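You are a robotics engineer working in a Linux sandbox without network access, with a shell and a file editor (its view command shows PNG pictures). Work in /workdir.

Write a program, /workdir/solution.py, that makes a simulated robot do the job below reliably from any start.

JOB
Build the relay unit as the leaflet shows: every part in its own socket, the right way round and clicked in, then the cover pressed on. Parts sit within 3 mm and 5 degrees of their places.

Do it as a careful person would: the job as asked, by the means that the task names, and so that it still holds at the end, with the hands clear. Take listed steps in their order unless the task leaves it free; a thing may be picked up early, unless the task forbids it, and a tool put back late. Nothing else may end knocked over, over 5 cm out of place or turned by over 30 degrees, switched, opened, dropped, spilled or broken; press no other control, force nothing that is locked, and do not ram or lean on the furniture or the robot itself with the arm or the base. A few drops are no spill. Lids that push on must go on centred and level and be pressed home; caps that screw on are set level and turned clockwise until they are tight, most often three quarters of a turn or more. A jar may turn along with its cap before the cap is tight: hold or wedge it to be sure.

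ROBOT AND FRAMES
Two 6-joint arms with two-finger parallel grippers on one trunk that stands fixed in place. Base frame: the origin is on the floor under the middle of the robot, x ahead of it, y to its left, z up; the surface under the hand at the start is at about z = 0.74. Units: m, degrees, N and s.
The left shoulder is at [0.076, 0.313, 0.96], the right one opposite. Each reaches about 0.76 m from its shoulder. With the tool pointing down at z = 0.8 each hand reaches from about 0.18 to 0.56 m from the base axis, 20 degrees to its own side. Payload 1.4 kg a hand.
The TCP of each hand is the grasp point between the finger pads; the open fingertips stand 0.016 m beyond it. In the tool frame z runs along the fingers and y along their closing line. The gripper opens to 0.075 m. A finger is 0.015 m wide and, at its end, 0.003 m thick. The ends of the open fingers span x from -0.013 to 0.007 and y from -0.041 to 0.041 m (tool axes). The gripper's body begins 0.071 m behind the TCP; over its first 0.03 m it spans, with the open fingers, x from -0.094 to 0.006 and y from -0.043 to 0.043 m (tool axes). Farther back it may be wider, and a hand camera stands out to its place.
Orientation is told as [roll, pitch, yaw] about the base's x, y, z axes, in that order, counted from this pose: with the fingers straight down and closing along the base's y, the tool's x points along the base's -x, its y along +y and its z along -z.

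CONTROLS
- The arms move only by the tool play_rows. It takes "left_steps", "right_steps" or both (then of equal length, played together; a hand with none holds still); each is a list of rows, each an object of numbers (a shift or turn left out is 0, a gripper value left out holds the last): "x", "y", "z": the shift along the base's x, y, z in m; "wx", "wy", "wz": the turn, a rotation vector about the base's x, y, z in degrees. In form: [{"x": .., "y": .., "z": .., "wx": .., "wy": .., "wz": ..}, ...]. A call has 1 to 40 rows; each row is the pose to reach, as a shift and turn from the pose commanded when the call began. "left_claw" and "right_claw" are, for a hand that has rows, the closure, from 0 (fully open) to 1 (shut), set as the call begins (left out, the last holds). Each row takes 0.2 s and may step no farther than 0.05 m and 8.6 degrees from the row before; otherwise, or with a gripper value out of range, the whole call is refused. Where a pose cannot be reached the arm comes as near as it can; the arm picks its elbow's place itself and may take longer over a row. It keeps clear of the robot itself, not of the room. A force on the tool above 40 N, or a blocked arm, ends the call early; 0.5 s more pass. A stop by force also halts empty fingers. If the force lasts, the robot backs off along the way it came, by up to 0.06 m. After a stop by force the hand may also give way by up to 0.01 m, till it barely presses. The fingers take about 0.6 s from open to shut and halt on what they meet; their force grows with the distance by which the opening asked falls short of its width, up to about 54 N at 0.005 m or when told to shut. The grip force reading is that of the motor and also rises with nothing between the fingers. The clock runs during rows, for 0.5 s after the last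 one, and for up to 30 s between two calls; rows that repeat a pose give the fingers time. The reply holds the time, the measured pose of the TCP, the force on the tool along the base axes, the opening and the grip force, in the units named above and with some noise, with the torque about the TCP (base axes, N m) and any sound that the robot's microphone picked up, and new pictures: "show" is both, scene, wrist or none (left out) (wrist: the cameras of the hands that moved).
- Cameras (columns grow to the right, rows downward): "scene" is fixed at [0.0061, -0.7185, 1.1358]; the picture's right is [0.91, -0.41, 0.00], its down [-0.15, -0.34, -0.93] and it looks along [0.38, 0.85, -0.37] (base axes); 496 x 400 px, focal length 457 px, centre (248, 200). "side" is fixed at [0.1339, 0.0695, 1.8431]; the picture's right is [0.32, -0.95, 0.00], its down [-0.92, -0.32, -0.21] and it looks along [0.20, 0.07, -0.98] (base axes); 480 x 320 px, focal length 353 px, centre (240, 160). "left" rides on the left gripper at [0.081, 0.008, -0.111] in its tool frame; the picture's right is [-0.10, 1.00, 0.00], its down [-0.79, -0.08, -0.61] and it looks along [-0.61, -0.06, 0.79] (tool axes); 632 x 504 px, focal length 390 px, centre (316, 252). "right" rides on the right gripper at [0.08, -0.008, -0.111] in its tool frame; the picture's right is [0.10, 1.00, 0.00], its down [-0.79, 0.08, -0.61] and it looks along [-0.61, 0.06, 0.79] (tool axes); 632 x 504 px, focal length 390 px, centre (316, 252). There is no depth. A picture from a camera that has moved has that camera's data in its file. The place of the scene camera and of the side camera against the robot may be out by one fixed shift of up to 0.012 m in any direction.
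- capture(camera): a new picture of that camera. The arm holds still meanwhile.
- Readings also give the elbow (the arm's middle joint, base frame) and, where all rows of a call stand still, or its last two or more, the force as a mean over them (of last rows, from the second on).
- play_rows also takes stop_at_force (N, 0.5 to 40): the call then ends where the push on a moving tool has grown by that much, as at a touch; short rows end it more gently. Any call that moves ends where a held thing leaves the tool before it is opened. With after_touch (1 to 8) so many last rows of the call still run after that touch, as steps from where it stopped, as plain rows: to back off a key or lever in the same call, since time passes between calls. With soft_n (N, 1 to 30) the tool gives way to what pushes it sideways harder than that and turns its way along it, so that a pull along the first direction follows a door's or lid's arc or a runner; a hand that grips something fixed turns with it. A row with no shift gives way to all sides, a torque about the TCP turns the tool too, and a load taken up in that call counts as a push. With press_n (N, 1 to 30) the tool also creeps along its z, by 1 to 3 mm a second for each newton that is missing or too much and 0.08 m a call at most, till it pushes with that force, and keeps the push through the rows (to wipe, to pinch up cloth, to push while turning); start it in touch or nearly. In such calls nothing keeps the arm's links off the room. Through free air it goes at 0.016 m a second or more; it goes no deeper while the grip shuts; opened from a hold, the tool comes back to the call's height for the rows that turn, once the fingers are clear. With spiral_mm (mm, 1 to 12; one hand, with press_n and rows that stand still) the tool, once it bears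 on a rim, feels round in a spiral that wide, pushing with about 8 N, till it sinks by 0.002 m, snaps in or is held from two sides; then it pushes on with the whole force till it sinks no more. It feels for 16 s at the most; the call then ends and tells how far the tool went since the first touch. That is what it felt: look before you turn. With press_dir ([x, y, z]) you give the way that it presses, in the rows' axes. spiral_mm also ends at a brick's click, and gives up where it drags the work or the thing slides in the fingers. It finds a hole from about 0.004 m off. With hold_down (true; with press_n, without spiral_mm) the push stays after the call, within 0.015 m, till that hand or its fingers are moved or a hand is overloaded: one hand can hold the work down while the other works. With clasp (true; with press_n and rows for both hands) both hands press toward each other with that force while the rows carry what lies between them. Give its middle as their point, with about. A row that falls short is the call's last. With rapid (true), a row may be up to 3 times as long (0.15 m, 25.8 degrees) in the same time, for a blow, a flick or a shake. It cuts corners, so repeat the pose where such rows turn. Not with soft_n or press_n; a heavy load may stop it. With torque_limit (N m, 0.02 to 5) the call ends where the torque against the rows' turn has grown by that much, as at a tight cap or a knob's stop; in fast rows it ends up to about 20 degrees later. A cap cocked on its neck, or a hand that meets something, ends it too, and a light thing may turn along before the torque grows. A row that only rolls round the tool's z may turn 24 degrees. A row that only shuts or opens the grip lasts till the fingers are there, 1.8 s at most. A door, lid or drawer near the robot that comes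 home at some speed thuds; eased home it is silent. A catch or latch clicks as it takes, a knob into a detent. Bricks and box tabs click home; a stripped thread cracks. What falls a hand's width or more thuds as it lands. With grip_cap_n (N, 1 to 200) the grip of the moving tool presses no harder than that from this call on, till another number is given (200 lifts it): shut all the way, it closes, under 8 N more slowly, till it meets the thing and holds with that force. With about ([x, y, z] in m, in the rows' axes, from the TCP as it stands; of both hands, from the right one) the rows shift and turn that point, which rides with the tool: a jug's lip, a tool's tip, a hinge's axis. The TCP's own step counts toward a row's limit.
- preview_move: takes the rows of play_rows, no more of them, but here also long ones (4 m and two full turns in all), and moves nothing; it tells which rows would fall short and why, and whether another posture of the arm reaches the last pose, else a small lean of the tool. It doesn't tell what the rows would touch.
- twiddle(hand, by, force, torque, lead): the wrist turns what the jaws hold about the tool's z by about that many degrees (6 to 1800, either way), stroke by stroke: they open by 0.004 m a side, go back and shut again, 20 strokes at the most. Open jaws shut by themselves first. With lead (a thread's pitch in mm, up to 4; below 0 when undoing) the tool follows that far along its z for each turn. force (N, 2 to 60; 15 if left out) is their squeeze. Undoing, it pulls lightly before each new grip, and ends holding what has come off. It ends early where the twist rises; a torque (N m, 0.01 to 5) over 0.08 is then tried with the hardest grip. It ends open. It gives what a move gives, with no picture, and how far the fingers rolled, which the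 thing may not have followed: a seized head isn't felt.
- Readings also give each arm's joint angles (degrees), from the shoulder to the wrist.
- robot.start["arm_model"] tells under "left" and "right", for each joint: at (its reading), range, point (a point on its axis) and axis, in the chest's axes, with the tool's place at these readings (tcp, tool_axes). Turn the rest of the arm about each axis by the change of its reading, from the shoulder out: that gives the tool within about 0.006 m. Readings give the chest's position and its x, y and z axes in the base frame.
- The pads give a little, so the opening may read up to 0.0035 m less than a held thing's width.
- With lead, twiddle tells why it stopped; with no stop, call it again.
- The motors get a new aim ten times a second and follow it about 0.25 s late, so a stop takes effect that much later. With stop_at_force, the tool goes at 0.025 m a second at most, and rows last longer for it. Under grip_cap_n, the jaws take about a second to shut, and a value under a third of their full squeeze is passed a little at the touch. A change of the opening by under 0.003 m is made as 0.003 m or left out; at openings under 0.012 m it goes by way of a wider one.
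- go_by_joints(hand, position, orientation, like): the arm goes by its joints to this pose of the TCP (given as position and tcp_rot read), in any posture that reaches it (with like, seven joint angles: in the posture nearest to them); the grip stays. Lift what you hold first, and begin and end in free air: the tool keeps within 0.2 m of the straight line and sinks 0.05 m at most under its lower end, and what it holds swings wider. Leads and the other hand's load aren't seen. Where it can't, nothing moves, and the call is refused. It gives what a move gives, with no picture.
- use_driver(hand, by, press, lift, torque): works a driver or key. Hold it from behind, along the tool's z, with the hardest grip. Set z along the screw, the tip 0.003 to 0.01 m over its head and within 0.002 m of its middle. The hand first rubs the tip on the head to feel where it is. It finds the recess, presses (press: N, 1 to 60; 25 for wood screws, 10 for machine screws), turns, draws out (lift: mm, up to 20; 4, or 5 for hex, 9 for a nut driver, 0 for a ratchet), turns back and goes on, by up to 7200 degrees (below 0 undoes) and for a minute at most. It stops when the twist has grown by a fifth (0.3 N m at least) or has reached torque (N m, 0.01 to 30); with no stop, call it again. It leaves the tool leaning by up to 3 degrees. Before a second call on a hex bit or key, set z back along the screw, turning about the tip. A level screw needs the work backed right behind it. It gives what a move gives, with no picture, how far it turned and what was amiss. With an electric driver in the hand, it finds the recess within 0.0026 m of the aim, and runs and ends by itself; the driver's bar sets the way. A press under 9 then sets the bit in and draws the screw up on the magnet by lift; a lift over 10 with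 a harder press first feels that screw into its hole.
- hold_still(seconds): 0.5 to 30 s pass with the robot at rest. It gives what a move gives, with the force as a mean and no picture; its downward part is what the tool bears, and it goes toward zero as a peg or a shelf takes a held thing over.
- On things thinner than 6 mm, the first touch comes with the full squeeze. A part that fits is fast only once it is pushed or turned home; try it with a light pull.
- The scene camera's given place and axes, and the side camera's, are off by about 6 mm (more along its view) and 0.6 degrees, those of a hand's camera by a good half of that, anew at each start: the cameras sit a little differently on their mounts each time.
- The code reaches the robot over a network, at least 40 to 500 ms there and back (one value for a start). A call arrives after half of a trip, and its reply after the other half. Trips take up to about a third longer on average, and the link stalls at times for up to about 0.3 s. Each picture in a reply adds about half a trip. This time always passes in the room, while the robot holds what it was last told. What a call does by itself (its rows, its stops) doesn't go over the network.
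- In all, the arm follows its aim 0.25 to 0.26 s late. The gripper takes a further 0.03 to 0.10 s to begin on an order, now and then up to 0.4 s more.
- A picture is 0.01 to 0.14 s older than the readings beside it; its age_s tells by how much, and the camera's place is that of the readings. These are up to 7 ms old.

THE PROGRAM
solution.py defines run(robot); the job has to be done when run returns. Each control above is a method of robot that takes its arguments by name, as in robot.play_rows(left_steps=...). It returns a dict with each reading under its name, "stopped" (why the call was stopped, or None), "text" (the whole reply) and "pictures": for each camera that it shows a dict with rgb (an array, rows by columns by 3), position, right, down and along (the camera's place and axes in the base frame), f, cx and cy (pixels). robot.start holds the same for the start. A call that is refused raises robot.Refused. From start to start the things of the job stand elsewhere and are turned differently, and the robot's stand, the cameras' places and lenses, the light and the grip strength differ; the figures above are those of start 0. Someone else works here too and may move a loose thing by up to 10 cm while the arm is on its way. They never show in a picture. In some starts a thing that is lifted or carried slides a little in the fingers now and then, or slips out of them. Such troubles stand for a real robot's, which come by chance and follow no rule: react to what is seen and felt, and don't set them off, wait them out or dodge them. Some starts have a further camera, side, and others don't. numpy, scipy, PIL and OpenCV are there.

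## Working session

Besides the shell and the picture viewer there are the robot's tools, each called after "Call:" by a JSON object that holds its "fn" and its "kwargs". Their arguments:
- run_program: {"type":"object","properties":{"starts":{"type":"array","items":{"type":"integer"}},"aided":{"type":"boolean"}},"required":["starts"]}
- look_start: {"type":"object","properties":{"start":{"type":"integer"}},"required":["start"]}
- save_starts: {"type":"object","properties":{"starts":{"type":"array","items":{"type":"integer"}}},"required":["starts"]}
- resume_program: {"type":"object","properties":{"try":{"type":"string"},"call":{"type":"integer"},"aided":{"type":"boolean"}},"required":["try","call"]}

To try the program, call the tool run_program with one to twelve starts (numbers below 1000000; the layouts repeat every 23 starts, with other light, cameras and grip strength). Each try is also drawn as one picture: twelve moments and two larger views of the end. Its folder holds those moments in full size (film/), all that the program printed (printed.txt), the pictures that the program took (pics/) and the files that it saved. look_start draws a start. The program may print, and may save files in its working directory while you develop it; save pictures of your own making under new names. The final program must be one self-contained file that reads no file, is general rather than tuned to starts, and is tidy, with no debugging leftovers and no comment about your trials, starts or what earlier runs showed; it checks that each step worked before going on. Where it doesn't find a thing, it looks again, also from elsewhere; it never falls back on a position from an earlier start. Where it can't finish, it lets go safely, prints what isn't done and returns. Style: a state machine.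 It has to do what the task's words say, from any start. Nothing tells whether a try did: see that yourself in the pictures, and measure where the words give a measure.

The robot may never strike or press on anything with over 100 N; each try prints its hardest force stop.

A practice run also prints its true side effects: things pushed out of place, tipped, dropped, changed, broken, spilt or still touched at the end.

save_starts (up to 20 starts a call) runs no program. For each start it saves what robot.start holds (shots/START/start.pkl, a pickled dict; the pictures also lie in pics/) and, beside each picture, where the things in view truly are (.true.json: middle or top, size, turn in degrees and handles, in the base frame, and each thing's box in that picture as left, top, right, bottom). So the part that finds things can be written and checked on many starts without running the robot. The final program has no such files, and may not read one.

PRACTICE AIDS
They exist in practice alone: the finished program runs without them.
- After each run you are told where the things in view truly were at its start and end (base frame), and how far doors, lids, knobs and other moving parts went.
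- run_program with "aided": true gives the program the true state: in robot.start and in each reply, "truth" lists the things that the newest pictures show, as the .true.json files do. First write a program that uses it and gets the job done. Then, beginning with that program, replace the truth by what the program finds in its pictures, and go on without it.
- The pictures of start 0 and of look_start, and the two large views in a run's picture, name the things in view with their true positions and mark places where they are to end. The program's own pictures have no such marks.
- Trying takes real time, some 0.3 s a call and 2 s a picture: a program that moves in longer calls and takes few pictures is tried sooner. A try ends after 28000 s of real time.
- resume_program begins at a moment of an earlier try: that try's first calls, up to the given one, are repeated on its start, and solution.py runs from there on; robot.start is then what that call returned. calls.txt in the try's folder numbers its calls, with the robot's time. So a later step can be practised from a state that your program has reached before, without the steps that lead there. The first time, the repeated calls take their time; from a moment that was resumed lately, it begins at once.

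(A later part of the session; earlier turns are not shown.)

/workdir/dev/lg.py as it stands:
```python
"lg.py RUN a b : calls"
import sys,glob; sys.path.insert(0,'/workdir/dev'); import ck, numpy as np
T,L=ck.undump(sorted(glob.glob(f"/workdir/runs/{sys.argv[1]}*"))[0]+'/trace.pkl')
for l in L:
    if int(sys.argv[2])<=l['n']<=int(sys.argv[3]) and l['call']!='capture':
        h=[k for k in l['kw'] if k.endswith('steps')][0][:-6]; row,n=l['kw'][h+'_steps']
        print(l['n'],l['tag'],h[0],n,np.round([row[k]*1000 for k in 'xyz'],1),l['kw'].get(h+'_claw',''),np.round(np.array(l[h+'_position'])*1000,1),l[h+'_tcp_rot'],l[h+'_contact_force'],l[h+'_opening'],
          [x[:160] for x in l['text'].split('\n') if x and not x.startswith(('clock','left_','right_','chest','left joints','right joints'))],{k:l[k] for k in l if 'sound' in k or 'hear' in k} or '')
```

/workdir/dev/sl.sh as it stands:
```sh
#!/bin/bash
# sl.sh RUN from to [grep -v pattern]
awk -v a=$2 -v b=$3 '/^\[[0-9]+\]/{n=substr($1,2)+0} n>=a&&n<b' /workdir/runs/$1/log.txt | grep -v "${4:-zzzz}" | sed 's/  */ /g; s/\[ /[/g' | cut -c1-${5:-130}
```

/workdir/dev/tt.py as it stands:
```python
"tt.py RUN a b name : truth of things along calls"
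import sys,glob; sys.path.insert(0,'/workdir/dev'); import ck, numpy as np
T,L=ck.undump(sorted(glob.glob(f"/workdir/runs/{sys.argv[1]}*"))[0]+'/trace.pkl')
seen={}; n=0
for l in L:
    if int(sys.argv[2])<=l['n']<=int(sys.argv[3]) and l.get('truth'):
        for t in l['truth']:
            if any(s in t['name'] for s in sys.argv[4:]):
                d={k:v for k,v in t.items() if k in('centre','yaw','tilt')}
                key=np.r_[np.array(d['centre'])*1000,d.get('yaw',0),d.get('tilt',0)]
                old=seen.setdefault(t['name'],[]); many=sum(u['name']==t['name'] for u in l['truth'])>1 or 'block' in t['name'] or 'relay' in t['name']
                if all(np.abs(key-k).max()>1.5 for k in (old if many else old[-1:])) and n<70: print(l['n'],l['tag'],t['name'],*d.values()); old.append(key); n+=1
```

```bash
cd /workdir; python dev/chk.py 050; for r in runs/050_*; do echo $r; grep -h TROUBLE $r/log.txt | cut -c1-130; done
```

```text
050_start230 15
050_start232
   15
   (('relay', -41), 'good till', (1092, 'push'), 'then', (1093, 'release'), 'last', (1, 0.0, np.float64(781.0)))
050_start234 15
050_start236 15
050_start237
   15
   (('relay', -72), 'good till', (1401, 'push'), 'then', (1402, 'release'), 'last', (1, 1.0, np.float64(781.0)))
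050_start238 15
050_start240 15
050_start241 15
050_start243 15
050_start245 15
050_start247 15
050_start249 15
runs/050_start230
runs/050_start232
TROUBLE 161 pick the blue relay is not where it was
    TROUBLE 491 meeting the hands did not meet
runs/050_start234
    TROUBLE 720 meeting the fingers did not close on the terminal block as they should
runs/050_start236
runs/050_start237
TROUBLE 687 pick the fingers did not close on the green fuse as they should
TROUBLE 702 pick the fingers did not close on the green fuse as they should
TROUBLE 715 pick the fingers did not close on the green fuse as they should
TROUBLE 730 pick the fingers did not close on the green fuse as they should
TROUBLE 745 pick the fingers did not close on the green fuse as they should
TROUBLE 760 pick the fingers did not close on the green fuse as they should
TROUBLE 777 pick the fingers did not close on the green fuse as they should
TROUBLE 792 pick the fingers did not close on the green fuse as they should
TROUBLE 811 pick the fingers did not close on the green fuse as they should
TROUBLE 826 pick the fingers did not close on the green fuse as they should
TROUBLE 839 pick the fingers did not close on the green fuse as they should
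TROUBLE 858 pick the fingers did not close on the green fuse as they should
TROUBLE 874 pick the fingers did not close on the green fuse as they should
TROUBLE 889 pick the fingers did not close on the green fuse as they should
TROUBLE 904 pick the fingers did not close on the green fuse as they should
runs/050_start238
TROUBLE 936 push the right arm was stopped: out of reach
runs/050_start240
TROUBLE 267 pick the orange relay is not where it was
TROUBLE 588 insert the green fuse in the hand could not be made out
TROUBLE 593 insert the green fuse in the hand could not be made out
TROUBLE 890 hold the terminal block has left the fingers
runs/050_start241
TROUBLE 379 pick the red fuse is not where it was
TROUBLE 394 pick the fingers did not close on the red fuse as they should
TROUBLE 718 insert the green fuse did not find its seat
TROUBLE 775 insert the green fuse did not find its seat
TROUBLE 817 push the green fuse did not go in
runs/050_start243
runs/050_start245
TROUBLE 389 pick the fingers did not close on the red fuse as they should
    TROUBLE 679 meeting the hands did not meet
runs/050_start247
runs/050_start249
TROUBLE 832 pick the fingers did not close on the terminal block as they should
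TROUBLE 848 pick the fingers did not close on the terminal block as they should
```

```bash
cd /workdir; dev/sl.sh 050_start237 660 765 'thing|close in' 170; python dev/tt.py 050_start237 660 930 'green fuse' | cut -c1-150 | head -40
```

```text
[660] 1378s pick green fuse
[660] 1381s drag green fuse
 drag right tilt 46.00 [-82.1 -22. 0. ] [18.3 4.9 3.2] [28.4 72.7 52.8 6.4 -1.6 -55.8]
 thing green fuse 0.85 [-1.1 -1.2 -0.2 0.1 0. 0.3]
 dragged [0.8 -0.8 2.6] [-79.7 -19.7 -1.4]
 lifted [-1.6 -0.5 -7.6]
[670] 1395s choose green fuse
[670] 1395s inspect green fuse
 first 73.49 0.86 [0. 1. 0.] [575.3 -45.4 742. ]
 review 414.70 0.86 [-0. 1. -0.]
[674] 1424s pick green fuse
 plan right move 18.37 tilt 30.00 grasp 1.78 18.80 0.00
 thing green fuse 0.86 [-1.9 -0.7 1. 0.2 0.9 0.5]
 thing green fuse 0.88 [-0.8 -0.2 0.8 -0.1 0. 0.8]
 close in 14 [1.8 -1.5 -0.3] 2.28 0.26
 thing green fuse 0.88 [-0.1 -0.1 0.1 0.2 -0.8 -0.3]
 close in 14 [-0.1 -1.5 -1.8] 1.67 1.08
 thing green fuse 0.89 [0. -0.5 1. 0.1 1.2 0.8]
 close in 14 [1. 0.9 1.2] 1.63 1.26
 thing green fuse 0.90 [0.5 -0.6 0.6 -0.2 -0.6 -0.2]
 close in 14 [-0.7 0.2 -0.3] 0.79 0.33
 down [0.9 0.9 8. ] 2.50
 gripped 0.00 of 18.80 off [-4.9 0.6 -6.4 -0.1 -0.3 -0.3]
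TROUBLE 687 pick the fingers did not close on the green fuse as they should
[687] 1441s recover green fuse
 lifted [-0.7 -0.1 -7.2]
[689] 1442s choose green fuse
[689] 1442s inspect green fuse
 first 59.75 0.86 [0. 1. 0.] [578.3 -43.8 742.1]
 review 387.68 0.87 [-0. 1. -0.]
[693] 1473s pick green fuse
 plan right move 21.28 tilt 30.00 grasp 1.78 18.80 0.00
 thing green fuse 0.86 [-2.4 -0.7 1.1 0.4 0.7 -0.5]
 thing green fuse 0.89 [0.8 -0.3 0.6 0.1 0.5 0.5]
 close in 14 [1.4 1.7 0.2] 2.20 0.98
 thing green fuse 0.89 [0. -0.5 0.8 -0.2 -0. 1. ]
 close in 14 [-0.6 -0.2 0.4] 0.54 0.15
 down [0.6 1.6 8.3] 2.50
 gripped 0.00 of 18.80 off [-4.9 1.3 -6.7 -0.2 -0.4 -0.1]
TROUBLE 702 pick the fingers did not close on the green fuse as they should
[702] 1488s recover green fuse
 lifted [-0.3 -0.1 -7.6]
[704] 1489s choose green fuse
[704] 1489s inspect green fuse
 first 62.55 0.85 [0. 1. 0.] [580.4 -42.8 742.2]
 review 455.58 0.87 [-0. 1. 0.]
[708] 1513s pick green fuse
 plan right move 23.74 tilt 30.00 grasp 1.78 18.80 20.00
 thing green fuse 0.82 [-2.5 -0.7 0.7 -0. -0.4 -0.2]
 thing green fuse 0.85 [0.4 -0.8 0.6 0.5 -0.3 -0.5]
 close in 14 [0.1 -0.6 0.7] 0.58 0.41
 down [-0.8 0.2 8.3] 2.50
 gripped 0.00 of 18.80 off [-3.7 0.5 -7.5 -0.2 0.1 0.1]
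TROUBLE 715 pick the fingers did not close on the green fuse as they should
[715] 1526s recover green fuse
 lifted [-1.7 -2.4 -6.3]
[717] 1527s choose green fuse
[717] 1527s inspect green fuse
 first 82.88 0.86 [0. 1. 0.] [580.8 -42.4 742.1]
 review 418.14 0.87 [0. 1. -0.]
[721] 1551s pick green fuse
 plan right move 24.25 tilt 30.00 grasp 1.93 18.80 20.00
 thing green fuse 0.88 [-1.8 0.2 0.4 0.3 0.2 0.3]
 thing green fuse 0.90 [-0.8 -0.1 0.3 0.6 0.2 0.8]
 close in 14 [1.3 -0.7 -0.1] 1.43 0.44
 thing green fuse 0.89 [0.2 0.2 -0.7 0.2 -0.2 0.5]
 close in 14 [-0.3 -0.9 -0.7] 0.97 0.36
 down [0. 1.3 7.9] 2.50
 gripped 0.00 of 18.80 off [-3.7 1.2 -6.9 -0.2 -0.3 -0.3]
TROUBLE 730 pick the fingers did not close on the green fuse as they should
[730] 1561s recover green fuse
 lifted [-0.7 -1. -8.3]
[732] 1562s choose green fuse
[732] 1562s inspect green fuse
 first 103.65 0.84 [0. 1. 0.] [583.4 -42.1 742.3]
 review 410.44 0.90 [-0. 1. -0.]
[736] 1594s pick green fuse
 plan right move 26.58 tilt 30.00 grasp 2.58 18.90 30.00
 thing green fuse 0.84 [-1. -0.6 1. 1. 0.1 -0.1]
 thing green fuse 0.85 [0.8 0.2 -0.3 0.1 -1.8 -1.2]
 close in 14 [-1.4 0.2 -2.3] 1.58 2.07
 thing green fuse 0.84 [0.6 0. -0.5 0.6 0.4 -1.4]
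 close in 14 [-0.5 0.7 -0.5] 0.79 0.69
 down [0.6 -2.1 7.9] 2.50
 gripped 0.00 of 18.90 off [-2.4 -1.1 -7.7 0.2 0.1 0.4]
TROUBLE 745 pick the fingers did not close on the green fuse as they should
[745] 1609s recover green fuse
 lifted [-2.2 -0.8 -8.7]
[747] 1611s choose green fuse
[747] 1611s inspect green fuse
 first 103.46 0.84 [0. 1. 0.] [584.1 -42.2 742.4]
 review 417.29 0.89 [-0. 1. 0.]
[751] 1643s pick green fuse
 plan right move 26.70 tilt 30.00 grasp 1.78 18.80 0.00
 thing green fuse 0.86 [-2.7 -0.4 1.7 -0.5 0.4 -0. ]
 thing green fuse 0.89 [0.2 -0.5 -0. 0.2 0.5 0.3]
 close in 14 [-0.5 0.8 -1.2] 1.07 0.62
 thing green fuse 0.88 [0.7 -0.5 0.9 -0.1 0. 0.8]
 close in 14 [-0.3 0.8 0.3] 0.86 0.34
 down [-0.7 -0.5 8. ] 2.50
 gripped 0.00 of 18.80 off [-3.3 -0.3 -7.3 0.1 -0.1 -0.1]
TROUBLE 760 pick the fingers did not close on the green fuse as they should
[760] 1659s recover green fuse
 lifted [-1.2 -1. -8.5]
[762] 1660s choose green fuse
[762] 1660s inspect green fuse
 first 108.49 0.84 [0. 1. 0.] [583.5 -42.2 742.4]
 review 409.88 0.89 [-0. 1. 0.]
660 inspect green fuse [0.657, -0.027, 0.742] 123.0 90
667 drag green fuse [0.579, -0.045, 0.743] 104.0 90
668 drag green fuse [0.578, -0.045, 0.744] 102.0 91
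669 drag green fuse [0.578, -0.045, 0.742] 103.0 90
687 pick green fuse [0.58, -0.044, 0.742] 103.0 90
703 recover green fuse [0.582, -0.043, 0.742] 103.0 90
730 pick green fuse [0.584, -0.042, 0.742] 103.0 90
826 pick green fuse [0.585, -0.044, 0.742] 103.0 90
839 pick green fuse [0.589, -0.042, 0.742] 103.0 90
858 pick green fuse [0.591, -0.041, 0.742] 98.0 90
874 pick green fuse [0.586, -0.041, 0.742] 95.0 90
875 recover green fuse [0.586, -0.039, 0.742] 95.0 90
889 pick green fuse [0.578, -0.039, 0.744] 90.0 99
890 recover green fuse [0.578, -0.039, 0.742] 90.0 90
905 recover green fuse [0.576, -0.038, 0.743] 90.0 74
907 recover green fuse [0.577, -0.038, 0.742] 90.0 90
924 pick green fuse [0.579, -0.038, 0.743] 90.0 89
925 pick green fuse [0.576, -0.043, 0.764] 90.0 90
927 put_aside green fuse [0.408, -0.12, 0.8] -153.0 89
928 put_aside green fuse [0.41, -0.117, 0.747] -153.0 89
929 put_aside green fuse [0.409, -0.117, 0.742] -152.0 90
```

```bash
cd /workdir; cat src/j_plan.py
```

```text
from i_reach import *

# ----------------------------------------------------------------------------- choosing grasps

LEAST_OPENING = 12.5


class Grasps:
    """Ways to hold a thing: the tool's pose in its frame, the number of the grip, its width, touch and cost."""

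    def __init__(self, kind, pose, grip):
        self.kind, self.pose, self.grip = kind, pose, grip
        self.width, self.touch, self.cost = np.zeros(len(grip)), np.zeros((len(grip), 3)), np.zeros(len(grip))
        for number, (axis, solid) in enumerate(kind.grips):
            own, size = grip == number, solid.high - solid.low
            counts = np.where(np.arange(3) == axis, 1, np.clip(np.round(size), 3, 40)).astype(int)
            face = solid.low + size * (np.argwhere(np.ones(counts)) + 0.5) / counts
            x, _, z = np.moveaxis(carry_all(inverses(pose[own]), face), -1, 0)
            pad = np.clip(np.min([15.8 - z, 7.5 - x, (x + 17.3 - 0.89 * z) * 0.76, z + 12], 0) / 1.5, 0, 1) + 1e-9
            area = pad.mean(1) * size.prod() / size[axis]
            self.width[own], self.touch[own] = size[axis], pad @ face / pad.sum(1, keepdims=True)
            self.cost[own] = (35 if kind.small else 150) / area

    def __getitem__(self, index):
        some = copy.copy(self)
        for name in ("pose", "grip", "width", "touch", "cost"):
            setattr(some, name, getattr(self, name)[index])
        return some

    def opened(self, by):
        return np.clip(self.width + by, LEAST_OPENING, OPEN)


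@functools.lru_cache(maxsize=None)
def grasps_of(kind):
    poses, grips = [], []
    for number, (axis, solid) in enumerate(kind.grips):
        size, first, second = solid.high - solid.low, (axis + 1) % 3, (axis + 2) % 3
        counts = np.where(np.arange(3) == axis, 1, np.clip(np.round(size / 3.2), 2, 8) + 1).astype(int)
        tips = np.array(list(itertools.product(*(np.linspace(low, high, count) if count > 1 else [(low + high) / 2]
                                                 for low, high, count in zip(solid.low, solid.high, counts)))))
        for angle, flip in itertools.product(range(0, 360, 15), (0, 180)):
            rot = (spin(axis, angle) @ frame(np.eye(3)[:, [second, axis, first]]) @ spin(2, flip))[:3, :3]
            poses += [frame(rot, tip - rot @ TIP) for tip in tips]
            grips += [number] * len(tips)
    grasps = Grasps(kind, np.array(poses), np.array(grips))
    grasps = grasps[grasps.cost < 1.8]
    skin = np.concatenate([solid.skin(3 if kind.small else 8) for solid in kind.solids])
    room = [gripper_distance(carry_all(inverses(some.pose), skin), some.width + 2.2).min(1)
            for some in (grasps[i:i + 200] for i in range(0, len(grasps.cost), 200))]
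    return grasps[np.concatenate(room) > 1.0]


def way_out(poses):
    """The direction in which the tool leaves a thing on the bench: between upward and backward."""
    return unit(UP - poses[..., :3, 2])


def pair_room(giver, takers, least):
    """How far two grippers stay from each other while one takes a thing over, if that is more than least."""
    local = inverse(giver.pose) @ takers.pose
    room = np.where(local[:, 2, 2] < 0.65, 8.0, 0.0)
    for theirs, own, gap in ((0, 9, 0), (0, 0, 0), (8, 0, 0), (0, 9, 12), (8, 0, -12), (0, 9, 30), (8, 0, -30)):
        left = np.nonzero(room >= least)[0]
        poses = shift(z=max(-gap, 0)) @ local[left] @ shift(z=-max(gap, 0))
        widths = takers[left].opened(own) if own else takers.width[left]
        width = giver.opened(theirs) if theirs else giver.width
        gaps = gripper_distance(gripper_points(poses, widths), width) - CLOUD_PLAY
        if gap == 0:
            gaps = np.minimum(gaps, gripper_distance(gripper_points(inverses(poses), width), widths) - CLOUD_PLAY)
        room[left] = np.minimum(room[left], gaps.min(1, initial=8.0))
    return room


class Plan:
    """An arm's grasp of a thing, the state that follows, the pose to bring the thing to, and the other arm's grasp."""

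    def __init__(self, cost=np.inf, arm=None, grasp=None, state=None, pose=None, taker=None):
        self.cost, self.arm, self.grasp, self.state, self.pose, self.taker = cost, arm, grasp, state, pose, taker


class Planner:
    """Finds the cheapest way to get one thing into its seat.

    It shuns the step's failures, and each time the thing was laid down makes the next dearer; with less care it takes
    narrower margins.
    """

    HAND_OVER, SET_DOWN, DETOUR = 1.5, 2.5, 9.0
    MEETING_TURNS = np.array([spin(2, yaw) @ spin(0, roll) @ spin(1, pitch) for yaw in range(-45, 46, 15)
                              for roll in range(-45, 46, 15) for pitch in range(0, 360, 15)])

    def __init__(self, scene, arms, thing, seat, step, care):
        self.scene, self.arms, self.kind, self.seat = scene, arms, thing.kind, seat
        self.failures, self.toll, self.care = step.failures, 6 * step.detours, care
        self.solids = FURNITURE + scene.solids([thing])
        self.grasps = grasps_of(self.kind)
        self.known = {}

    def remember(self, key, make):
            self.known[key] = make()

    def shunned(self, arm, poses):
        return sum(3 * np.exp(-(np.linalg.norm(poses[:, :3, 3] - pose[:3, 3], axis=1) / 60) ** 2
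                              - np.square(poses[:, :3, :3] - pose[:3, :3]).sum((1, 2)) / 0.3)
                   for name, pose in self.failures if name == arm.name)

    def posture(self, arm, poses, backs, care):
        """Cost of the arm's posture and of its camera's view, at poses and on the way there."""
        eye = unit(poses[:, :3, :3] @ (inverse(arm.mount)[:3, 3] - TIP))
        costs = np.maximum(arm.strain(poses, care), arm.strain(moved(poses, backs), care) / 2)
        costs += 14 * np.maximum(0.65 - eye[:, 2], 0) ** 2 + self.shunned(arm, poses)
        return np.where(poses[:, 2, 2] < -0.5, costs + 2.5 * (1 + poses[:, 2, 2]), np.inf)

    def pick_costs(self, arm, pose, grasps, lying=None):
        """Cost of taking the thing from a pose, or of setting it down there, by each grasp, and how far to open.

        If it is lying otherwise, the closing fingers have to turn it into that pose.
        """
        poses, spans = pose @ grasps.pose, grasps.width
        if lying is not None:
            spans = 2 * np.abs(carry_all(inverses(poses) @ lying, self.kind.skin)[..., 1]).max(1)
        costs, openings = self.posture(arm, poses, 30 * way_out(poses), self.care) + grasps.cost, np.zeros(len(poses))
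        solids = self.solids + [solid.at(pose if lying is None else lying) for solid in self.kind.solids]
        good = np.nonzero(np.isfinite(costs))[0]
        costs[good] += tight(arm.room(moved(poses[good], 2.2 * UP), grasps.width[good], self.solids, 6.0), 1.2) / 2
        good = np.nonzero(np.isfinite(costs))[0]
        extra = np.full(len(good), np.inf)
        for by in (14, 9, 6):
            some = np.nonzero(extra > (4 / by) ** 2)[0]
            places, opened = poses[good[some]], np.clip(spans[good[some]] + by, LEAST_OPENING, OPEN)
            rooms = [arm.room(moved(places, 2.2 * UP + gap * way_out(places)), opened, solids, 6.0) for gap in (0, 14)]
            cost = tight(np.minimum(*rooms), 1.2) / 2 + (4 / by) ** 2
            better = cost < extra[some]
            extra[some[better]], openings[good[some[better]]] = cost[better], opened[better]
        costs[good] += extra
        return costs, openings

    def place_costs(self, arm, grasps, care):
        """Cost of putting the thing into its seat by each grasp, and the seat's twin that has this cost."""
        table = []
        for twin in self.kind.twins:
            poses = self.seat @ twin @ grasps.pose
            lever = np.linalg.norm(grasps.touch[:, :2], axis=1) / (0.4 * self.kind.radius)
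            costs = self.posture(arm, poses, (self.kind.depth + 22) * UP, care) + grasps.cost + lever ** 2
            costs += np.maximum(arm.softness(poses) - 4.2, 0) ** 2
            for openings, lift in ((grasps.width, 0), (grasps.opened(6), 0), (grasps.opened(6), 14)):
                good = np.nonzero(np.isfinite(costs))[0]
                room = arm.room(moved(poses[good], lift * UP), openings[good], self.solids, 8.0)
                costs[good] += tight(room, 1.2, care) / 2
            table.append(costs)
        return np.min(table, 0), np.argmin(table, 0)

    def meeting(self, arm, giver, taker):
        """Cost and pose of the thing at which the other arm can take it over."""
        other = self.arms[OTHER[arm.name]]
        across = unit(SIDE[arm.name] * (taker.pose[:3, 2] - giver.pose[:3, 2]))
        square = unit(np.cross(across, giver.pose[:3, 0] + 0.3 * giver.pose[:3, 1]))
        turns = self.MEETING_TURNS @ frame([square, across, np.cross(square, across)]) @ shift(*-self.kind.shape.middle)
        poses = np.concatenate([shift(x, y, TABLE + z) @ turns for x, y, z in (
            (330, 0, 80), (330, 0, 130), (330, 0, 190), (400, 0, 130), (340, 70, 130), (340, -70, 130))])
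        costs = (poses[:, 2, 3] - TABLE) / 400
        for hand, grasp, back in ((arm, giver, 0), (other, taker, 0), (arm, giver, 50), (other, taker, 60)):
            good = np.nonzero(np.isfinite(costs))[0]
            costs[good] += hand.strain(poses[good] @ grasp.pose @ shift(z=-back)) / 2
        good = np.argsort(costs)[:min(250, np.isfinite(costs).sum())]
        if len(good) == 0:
            return np.inf, None
        own, theirs = poses[good] @ giver.pose, poses[good] @ taker.pose
        room = np.min([arm.room(own, giver.opened(8), self.solids, 40), other.room(theirs, taker.opened(9), self.solids, 40),
                       clearance(carry_all(poses[good], self.kind.skin), 0.0, self.solids, 40),
                       limb_room(arm, own, other, theirs)], 0)
        costs = costs[good] + tight(room, 14) / 2
        return costs.min(), poses[good[costs.argmin()]]

    def takers(self, arm):
        """Grasps by which an arm can insert the thing, and their costs; those that leave little margin cost more."""
        def make():
            costs = self.place_costs(arm, self.grasps, max(self.care, 0.3))[0]
            chosen = varied(self.grasps, costs, 300, 3.0)
            marginal = [np.isinf(self.place_costs(arm, self.grasps[chosen], care)[0]) for care in (0.6, 1.0)]
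            return self.grasps[chosen], costs[chosen] + 3 * sum(marginal)

        return self.remember(arm.name, make)

    def hand_over(self, arm, grasp):
        """The cheapest hand-overs from a grasp, as (cost without the meeting, taker) pairs; the cameras' rays should cross."""
        def make():
            other = self.arms[OTHER[arm.name]]
            takers, costs = self.takers(other)
            own, theirs = (unit((poses @ inverse(hand.mount))[..., :3, 3] - self.kind.shape.middle)
                           for hand, poses in ((arm, grasp.pose), (other, takers.pose)))
            room = pair_room(grasp, takers, 1.3 * self.care)
            costs = costs + self.HAND_OVER + 1.5 * tight(room, 1.3, self.care) + 2 * (theirs @ own) ** 4
            return [(costs[k], takers[k]) for k in varied(takers, costs, 5, 1e3)]

        return self.remember((arm.name, np.round(grasp.pose, 2).tobytes()), make)

    def onward(self, starts, best):
        """The cheapest plan that inserts or hands over, for (arm, grasps, costs so far) triples, if it beats best."""
        pairs = []
        for arm, grasps, costs in starts:
            ends, twins = self.place_costs(arm, grasps, self.care)
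            i = np.argmin(costs + ends)
            if costs[i] + ends[i] < best.cost:
                best = Plan(costs[i] + ends[i], arm, grasps[i], "insert", self.seat @ self.kind.twins[twins[i]])
        for arm, grasps, costs in starts:
            least = self.takers(self.arms[OTHER[arm.name]])[1].min(initial=np.inf) + self.HAND_OVER
            for i in varied(grasps, costs, 120, 3.0):
                if costs[i] + least < min([best.cost] + [pair.cost + 1 for pair in pairs]):
                    pairs += [Plan(costs[i] + cost, arm, grasps[i], "hand over", None, taker)
                              for cost, taker in self.hand_over(arm, grasps[i])]
        for plan in sorted(pairs, key=lambda pair: pair.cost)[:60]:
            if plan.cost + 0.3 < best.cost:
                key = (plan.arm.name, np.round(np.r_[plan.grasp.pose[:3, :3], plan.taker.pose[:3, :3]] * 9).astype(int).tobytes())
                cost, _ = self.remember(key, lambda: self.meeting(plan.arm, plan.grasp, plan.taker))
                plan.cost += cost
                best = min(best, plan, key=lambda one: one.cost)
        return best

    def picks(self, pose, lying=None):
        """For each arm that can take the thing from a pose: the arm, its grasps and their costs."""
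        def make():
            some = self.grasps[(pose @ self.grasps.pose)[:, 2, 2] < -0.5]
            tips = gripper_points(pose @ some.pose, some.width)[:, CLOUD[:, 2] > 12, 2].min(1)
            rise = np.maximum(carry(pose, self.kind.skin)[:, 2].min() - tips, 0)
            upward = pose[2, :3] - (some.pose[:, :3, 1] @ pose[2, :3])[:, None] * some.pose[:, :3, 1]
            some = Grasps(self.kind, moved(some.pose, rise[:, None] * upward), some.grip)
            return some[some.cost < 5]

        grasps, starts = self.remember(np.round(pose[2, :3] + 2, 4).tobytes(), make), []
        for arm in self.arms.values():
            costs = self.pick_costs(arm, pose, grasps, lying)[0]
            good = np.isfinite(costs)
            if good.any():
                starts.append((arm, grasps[good], costs[good]))
        return starts

    def least_cost(self):
        return min(self.takers(arm)[1].min(initial=np.inf) for arm in self.arms.values())

    def detour_cost(self):
        """What it costs to put a part aside and begin anew with it."""
        return self.least_cost() + self.DETOUR + self.toll if self.kind.small else np.inf

    def rough_pick(self, pose):
        """The cheapest pick that only serves to move the thing; the fingers may turn it, into the plan's pose."""
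        best, level = Plan(), levelled(self.kind, pose, range(6))
        for degrees in (0, 10, -10, 20, -20, 30, -30):
            square = turned(self.kind, level, spin(2, degrees)[:3, :3])
            for arm, grasps, costs in self.picks(square, pose):
                axes = np.array([axis for axis, _ in self.kind.grips])[grasps.grip]
                slope = np.degrees(np.arcsin(np.abs(pose[2, axes])))
                costs = costs + (degrees / 12) ** 2 + (slope / 12) ** 2 + self.detour_cost()
                best = min(best, Plan(costs.min(), arm, grasps[costs.argmin()], "move", square), key=lambda plan: plan.cost)
        return best

    def ways_to_go(self, places, obstacles):
        """Cost of dragging a part on from some places, round the obstacles, until it lies within easy reach."""
        x, y = np.mgrid[200:880:10, -650:651:10]
        lines = np.stack([x, y, 0 * x], -1).reshape(-1, 1, 3) + (places[0, 2] + np.array([[0], [15], [30]])) * UP
        room = clearance(lines, 0.7 * self.kind.radius, obstacles, 16.0).reshape(x.shape)
        reach = np.hypot(x - shoulder("left")[0], np.abs(y) - shoulder("left")[1])
        costs = (np.maximum(reach - 470, 0) + np.maximum(310 - x, 0) + 16 - room) / 8
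        tolls, steps = 3 * (room < 0) + np.maximum(reach - 620, 0) / 200, np.hypot(*np.mgrid[-1:2, -1:2]) / 3
        for _ in range(50):
            costs = np.minimum(costs, ndimage.grey_erosion(costs, structure=-steps) + tolls)
        return ndimage.map_coordinates(costs, ((places[:, :2] - (x.min(), y.min())) / 10).T, order=1, mode="nearest")

    def pulls(self, pose):
        """Shifts along the bench that bring a part nearer and into the open, the best first."""
        points, middle = carry(pose, self.kind.skin), carry(pose, self.kind.shape.middle)
        pulls = np.array([spin(2, angle)[:3, 0] * mm for angle in range(0, 360, 15) for mm in (24, 40, 60, 85, 110)])
        swept = points + UP * (1.5 + max(0, TABLE - points[:, 2].min()))
        obstacles, shares = self.solids[len(FURNITURE):], np.linspace(0.1, 1, 10)
        free = np.min([clearance(swept + share * pulls[:, None], 0.0, obstacles, 5.0) for share in shares], 0) > 0
        tall = [solid for solid in obstacles if solid.high[2] > middle[2]]
        room = np.min([clearance(swept + pulls[:, None], 0.0, tall, 16.0),
                       [self.scene.on_mat(point) - 10 for point in middle + pulls]], 0)
        costs = self.ways_to_go(middle + pulls, tall) + (16 - room) / 16 + np.linalg.norm(pulls, axis=1) / 150
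        return sorted(zip(costs[free], pulls[free]), key=lambda pair: pair[0])

    def drag(self, pose):
        """The cheapest way to rake a part elsewhere with the shut fingers, as (arm, tool's pose, pull), or None.

        The fingertips go down behind the part, or else on its far edge, or else on its top.
        """
        points, middle = carry(pose, self.kind.skin), carry(pose, self.kind.shape.middle)
        own, line = [solid.at(pose) for solid in self.kind.solids], middle + np.arange(25, 0, -0.25)[:, None] * UP
        top, low = line[np.argmax(clearance(line[:, None], 0.0, own, 1.0) < 0.5), 2], points[:, 2].min()
        grid = np.array(list(itertools.product(range(-40, 41, 10), [*range(-24, 40, 8), *range(40, 60, 2)], range(-110, 111, 10))))
        best, pulls = (np.inf, None), self.pulls(pose)[:30]
        for arm in self.arms.values():
            x, y, _ = middle - shoulder(arm.name)
            turns = spins(2, math.degrees(math.atan2(y, x)) + grid[:, 0]) @ spins(1, 180 - grid[:, 1]) @ spins(2, grid[:, 2])
            turns = moved(turns, -np.c_[(turns[:, :3, :3] @ TIP)[:, :2], gripper_points(turns, 0)[:, CLOUD[:, 2] > 12, 2].min(1)])
            poses = moved(turns, np.r_[middle[:2], top])
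            good = np.nonzero(np.isfinite(arm.strain(poses, 0.3)))[0]
            good = good[arm.room(poses[good], 0, self.solids, 8.0) > 1.5]
            turns, slants = turns[good[::len(good) // 400 + 1]], np.abs(grid[good[::len(good) // 400 + 1], 1])
            for base, pull in pulls:
                extent = ((middle - points) @ unit(pull)).max()
                for extra, back, height in ((0, extent + 7, low + 3), (0.5, extent + 2, max(top - 3, low + 3)), (1.5, 0, top)):
                    if base + extra > best[0]:
                        break
                    poses = moved(turns, np.r_[(middle - back * unit(pull))[:2], height])
                    stations = [poses, moved(poses, pull / 2), moved(poses, pull), moved(poses, 12 * UP)]
                    costs = np.max([arm.strain(places, 0.3) for places in stations], 0) / 3 + slants / 60
                    costs += base + extra + self.shunned(arm, poses)
                    good = np.nonzero(costs < best[0])[0]
                    rooms = [arm.room(places[good], 0, self.solids, 8.0) for places in stations]
                    rooms += [arm.room(moved(places[good], (low + 1 - height) * UP), 0, self.solids[len(FURNITURE):], 8.0)
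                              for places in stations[1:3]]
                    costs = costs[good] + tight(np.min(rooms, 0), 1.5) / 2
                    if costs.min(initial=np.inf) < best[0]:
                        best = (costs.min(), (arm, poses[good[costs.argmin()]], pull))
        return best[1]

    def free_spots(self):
        """Places on the mat, within easy reach of both arms or of one, that have room round them."""
        points = np.array([(x, y, TABLE + 4) for x in range(280, 461, 15) for y in range(-330, 331, 15)
                           if self.scene.on_mat((x, y)) > 25 + self.kind.radius / 2], float)
        room = clearance(points[:, None], self.kind.radius, self.solids[len(FURNITURE):], 45.0)
        spots = []
        for x, y in ((310, 0), (350, 130), (350, -130)):
            costs = tight(room, 6) + (45 - room) / 25 + (np.hypot(points[:, 0] - x, points[:, 1] - y) / 110) ** 2
            if np.isfinite(costs).any() and all(np.linalg.norm(points[costs.argmin()] - spot) > 50 for spot in spots):
                spots.append(points[costs.argmin()])
        return spots

    def resting_places(self):
        """Poses to set the thing down in: the board askew on the housing's rim, anything else on the mat."""
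        if self.kind is BOARD:
            return [self.seat @ shift(z=8.1) @ spin(2, side * yaw) for yaw in (45, 70, 90, 110, 135) for side in (-1, 1)]
        poses = []
        for spot, stand, yaw in itertools.product(self.free_spots(), self.kind.stands, range(0, 360, 30)):
            pose = spin(2, yaw) @ RESTING[stand] @ shift(*-self.kind.shape.middle)
            poses.append(shift(spot[0], spot[1], TABLE - carry(pose, self.kind.shape.points)[:, 2].min()) @ pose)
        return poses

    def set_downs(self, starts, best):
        """The cheapest plan that sets the thing down to be taken anew, if it beats best."""
        options = []
        for pose in self.resting_places():
            for arm, grasps, costs in starts:
                chosen = varied(grasps, np.where((pose @ grasps.pose)[:, 2, 2] < -0.5, costs, np.inf), 25)
                if len(chosen):
                    totals = costs[chosen] + self.pick_costs(arm, pose, grasps[chosen])[0] / 2 + self.SET_DOWN + self.toll
                    options.append(Plan(totals.min(), arm, grasps[chosen[totals.argmin()]], "set down", pose))
        least = self.least_cost() + 0.5
        for plan in sorted(options, key=lambda option: option.cost)[:60]:
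            if plan.cost + least < best.cost:
                rest = self.onward(self.picks(plan.pose), Plan(best.cost - plan.cost))
                if rest.arm:
                    plan.cost += rest.cost
                    best = plan
        return best

    def plan(self, starts):
        best = self.set_downs(starts, self.onward(starts, Plan()))
        if best.state == "hand over":
            best.pose = self.meeting(best.arm, best.grasp, best.taker)[1]
        return best


def varied(grasps, costs, count, cell=6.0):
    """Numbers of the cheapest grasps, the best first, of which no two have the same turn and nearly the same place."""
    order = np.argsort(costs)[:np.isfinite(costs).sum()]
    keys = np.c_[np.round(grasps.pose[order, :3, 1:3].reshape(-1, 6) * 9), np.round(grasps.touch[order] / cell)]
    return order[np.sort(np.unique(keys, axis=0, return_index=True)[1])[:count]]
```

```bash
cd /workdir; python dev/lg.py 050_start237 680 689 | cut -c1-200; ls runs/050_start237/pics | awk -F_ '$1>=670 && $1<=690'; cat dev/tr.py | head -40
```

```text
680 pick r 8 [ 1.6 -1.4 -0.2]  [572.5 -41.2 776.2] [2.1, -31.4, 11.6] [-1.1, 0.8, 0.9] 0.0248 [] 
682 pick r 8 [-0.  -1.1 -1.5]  [571.8 -43.1 773.1] [2.3, -30.6, 10.5] [-2.0, -2.2, 0.2] 0.0248 [] 
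684 pick r 8 [0.8 0.6 0.9]  [573.2 -42.3 774.5] [2.2, -31.2, 11.4] [-3.2, -1.3, 0.7] 0.0248 [] 
686 pick r 7 [  2.9   1.2 -16.2]  [576.9 -40.4 768.8] [2.2, -31.4, 11.4] [-4.3, -2.3, 3.7] 0.0248 [] 
687 pick r 1 [0. 0. 0.] 1.0 [581.5 -40.  766.1] [2.2, -32.0, 11.1] [-5.7, -2.6, 3.3] 0.0 [] 
688 recover r 4 [5.5 1.1 7.9]  [583.1 -39.2 766.7] [2.2, -32.3, 11.2] [-3.1, -1.6, 1.0] 0.0 [] 
689 recover r 6 [ 1.6  0.4 35.7]  [582.4 -39.6 794.5] [2.1, -32.0, 11.3] [8.8, 4.4, -1.5] 0.0 [] 
671_left.json
671_left.png
673_left.json
673_left.png
675_left.json
675_left.png
677_left.json
677_left.png
679_left.json
679_left.png
686_right.json
686_right.png
688_right.json
688_right.png
"tr.py RUN n1 n2 ... [tag=..] [z=..] : overlays of traced fits at call numbers"
import sys,glob,json; sys.path.insert(0,'/workdir/dev'); import ck
from k_rig import *
from PIL import Image
def rundir(r): return sorted(glob.glob(f'/workdir/runs/{r}*'))[0]
def picture(run,n,hand):
    d=rundir(run); T,L=ck.undump(d+'/trace.pkl'); caps=[l['n'] for l in L if l['call']=='capture']
    fs=sorted((f for f in glob.glob(d+'/pics/*.png') if not f.split('/')[-1].startswith('000')),key=lambda f:int(f.split('/')[-1].split('_')[0]))
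    f=fs[len(fs)-len(caps)+caps.index(n)]; j=json.load(open(f[:-4]+'.json')); return np.array(Image.open(f).convert('RGB')),j
def draw(rgb,j,items,size=400,margin=25,full=False):
    v=View(dict(rgb=rgb,f=j['f'],cx=j['cx'],cy=j['cy']),np.eye(4))
    w=(0,0,*v.size) if full or not items else v.window(items[0][0],items[0][1],margin) or (0,0,*v.size)
    k=max(1,min(6,round(size/max(w[2]-w[0],w[3]-w[1])+.4))); im=cv2.resize(rgb[w[1]:w[3],w[0]:w[2]],None,fx=k,fy=k,interpolation=cv2.INTER_CUBIC)
    for (sh,loc),c in zip(items,[(255,0,255),(255,255,0),(0,255,255)]*3):
        f=v.draw([(sh,loc)],w,k); g=np.r_[sh.group,-1][f]; e=(g!=np.roll(g,1,0))|(g!=np.roll(g,1,1)); im[e]=(im[e]*.45+np.array(c)*.55)
    s=size/max(im.shape[:2]); im=cv2.resize(im,None,fx=s,fy=s,interpolation=cv2.INTER_AREA); out=np.zeros((size,size,3),np.uint8); out[:im.shape[0],:im.shape[1]]=im; return out
def save(ims,cols):
    ims=ims+[ims[0]*0]*(-len(ims)%cols); Image.fromarray(np.vstack([np.hstack(ims[i:i+cols]) for i in range(0,len(ims),cols)])).save('/workdir/view/a.png')
if __name__=='__main__':
    o=dict(a.split('=') for a in sys.argv[2:] if '=' in a); ns=[int(a) for a in sys.argv[2:] if '=' not in a]; run=sys.argv[1]
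    T,L=ck.undump(rundir(run)+'/trace.pkl'); ims=[]; caps=[l['n'] for l in L if l['call']=='capture']
    for n in ns:
        n=max(c for c in caps if c<=n); it=[t for t in T if t[1]==n and o.get('tag','') in t[0]]; rgb,j=picture(run,n,None)
        items=[(t[3],t[4]) for t in it]
        im=draw(rgb,j,items if 'raw' not in o else [],int(o.get('z',400)),int(o.get('m',25)),'full' in o); cv2.putText(im,f'{n} '+' '.join(f'{t[0]} {t[5][-1]:.2f}' for t in it),(3,14),0,.45,(255,0,0),1); ims.append(im)
    save(ims,int(o.get('c',min(3,len(ims)))))
```

```bash
cd /workdir; python dev/tr.py 050_start237 675 685 full=1 z=600 c=2
```

```text
(no output)
```

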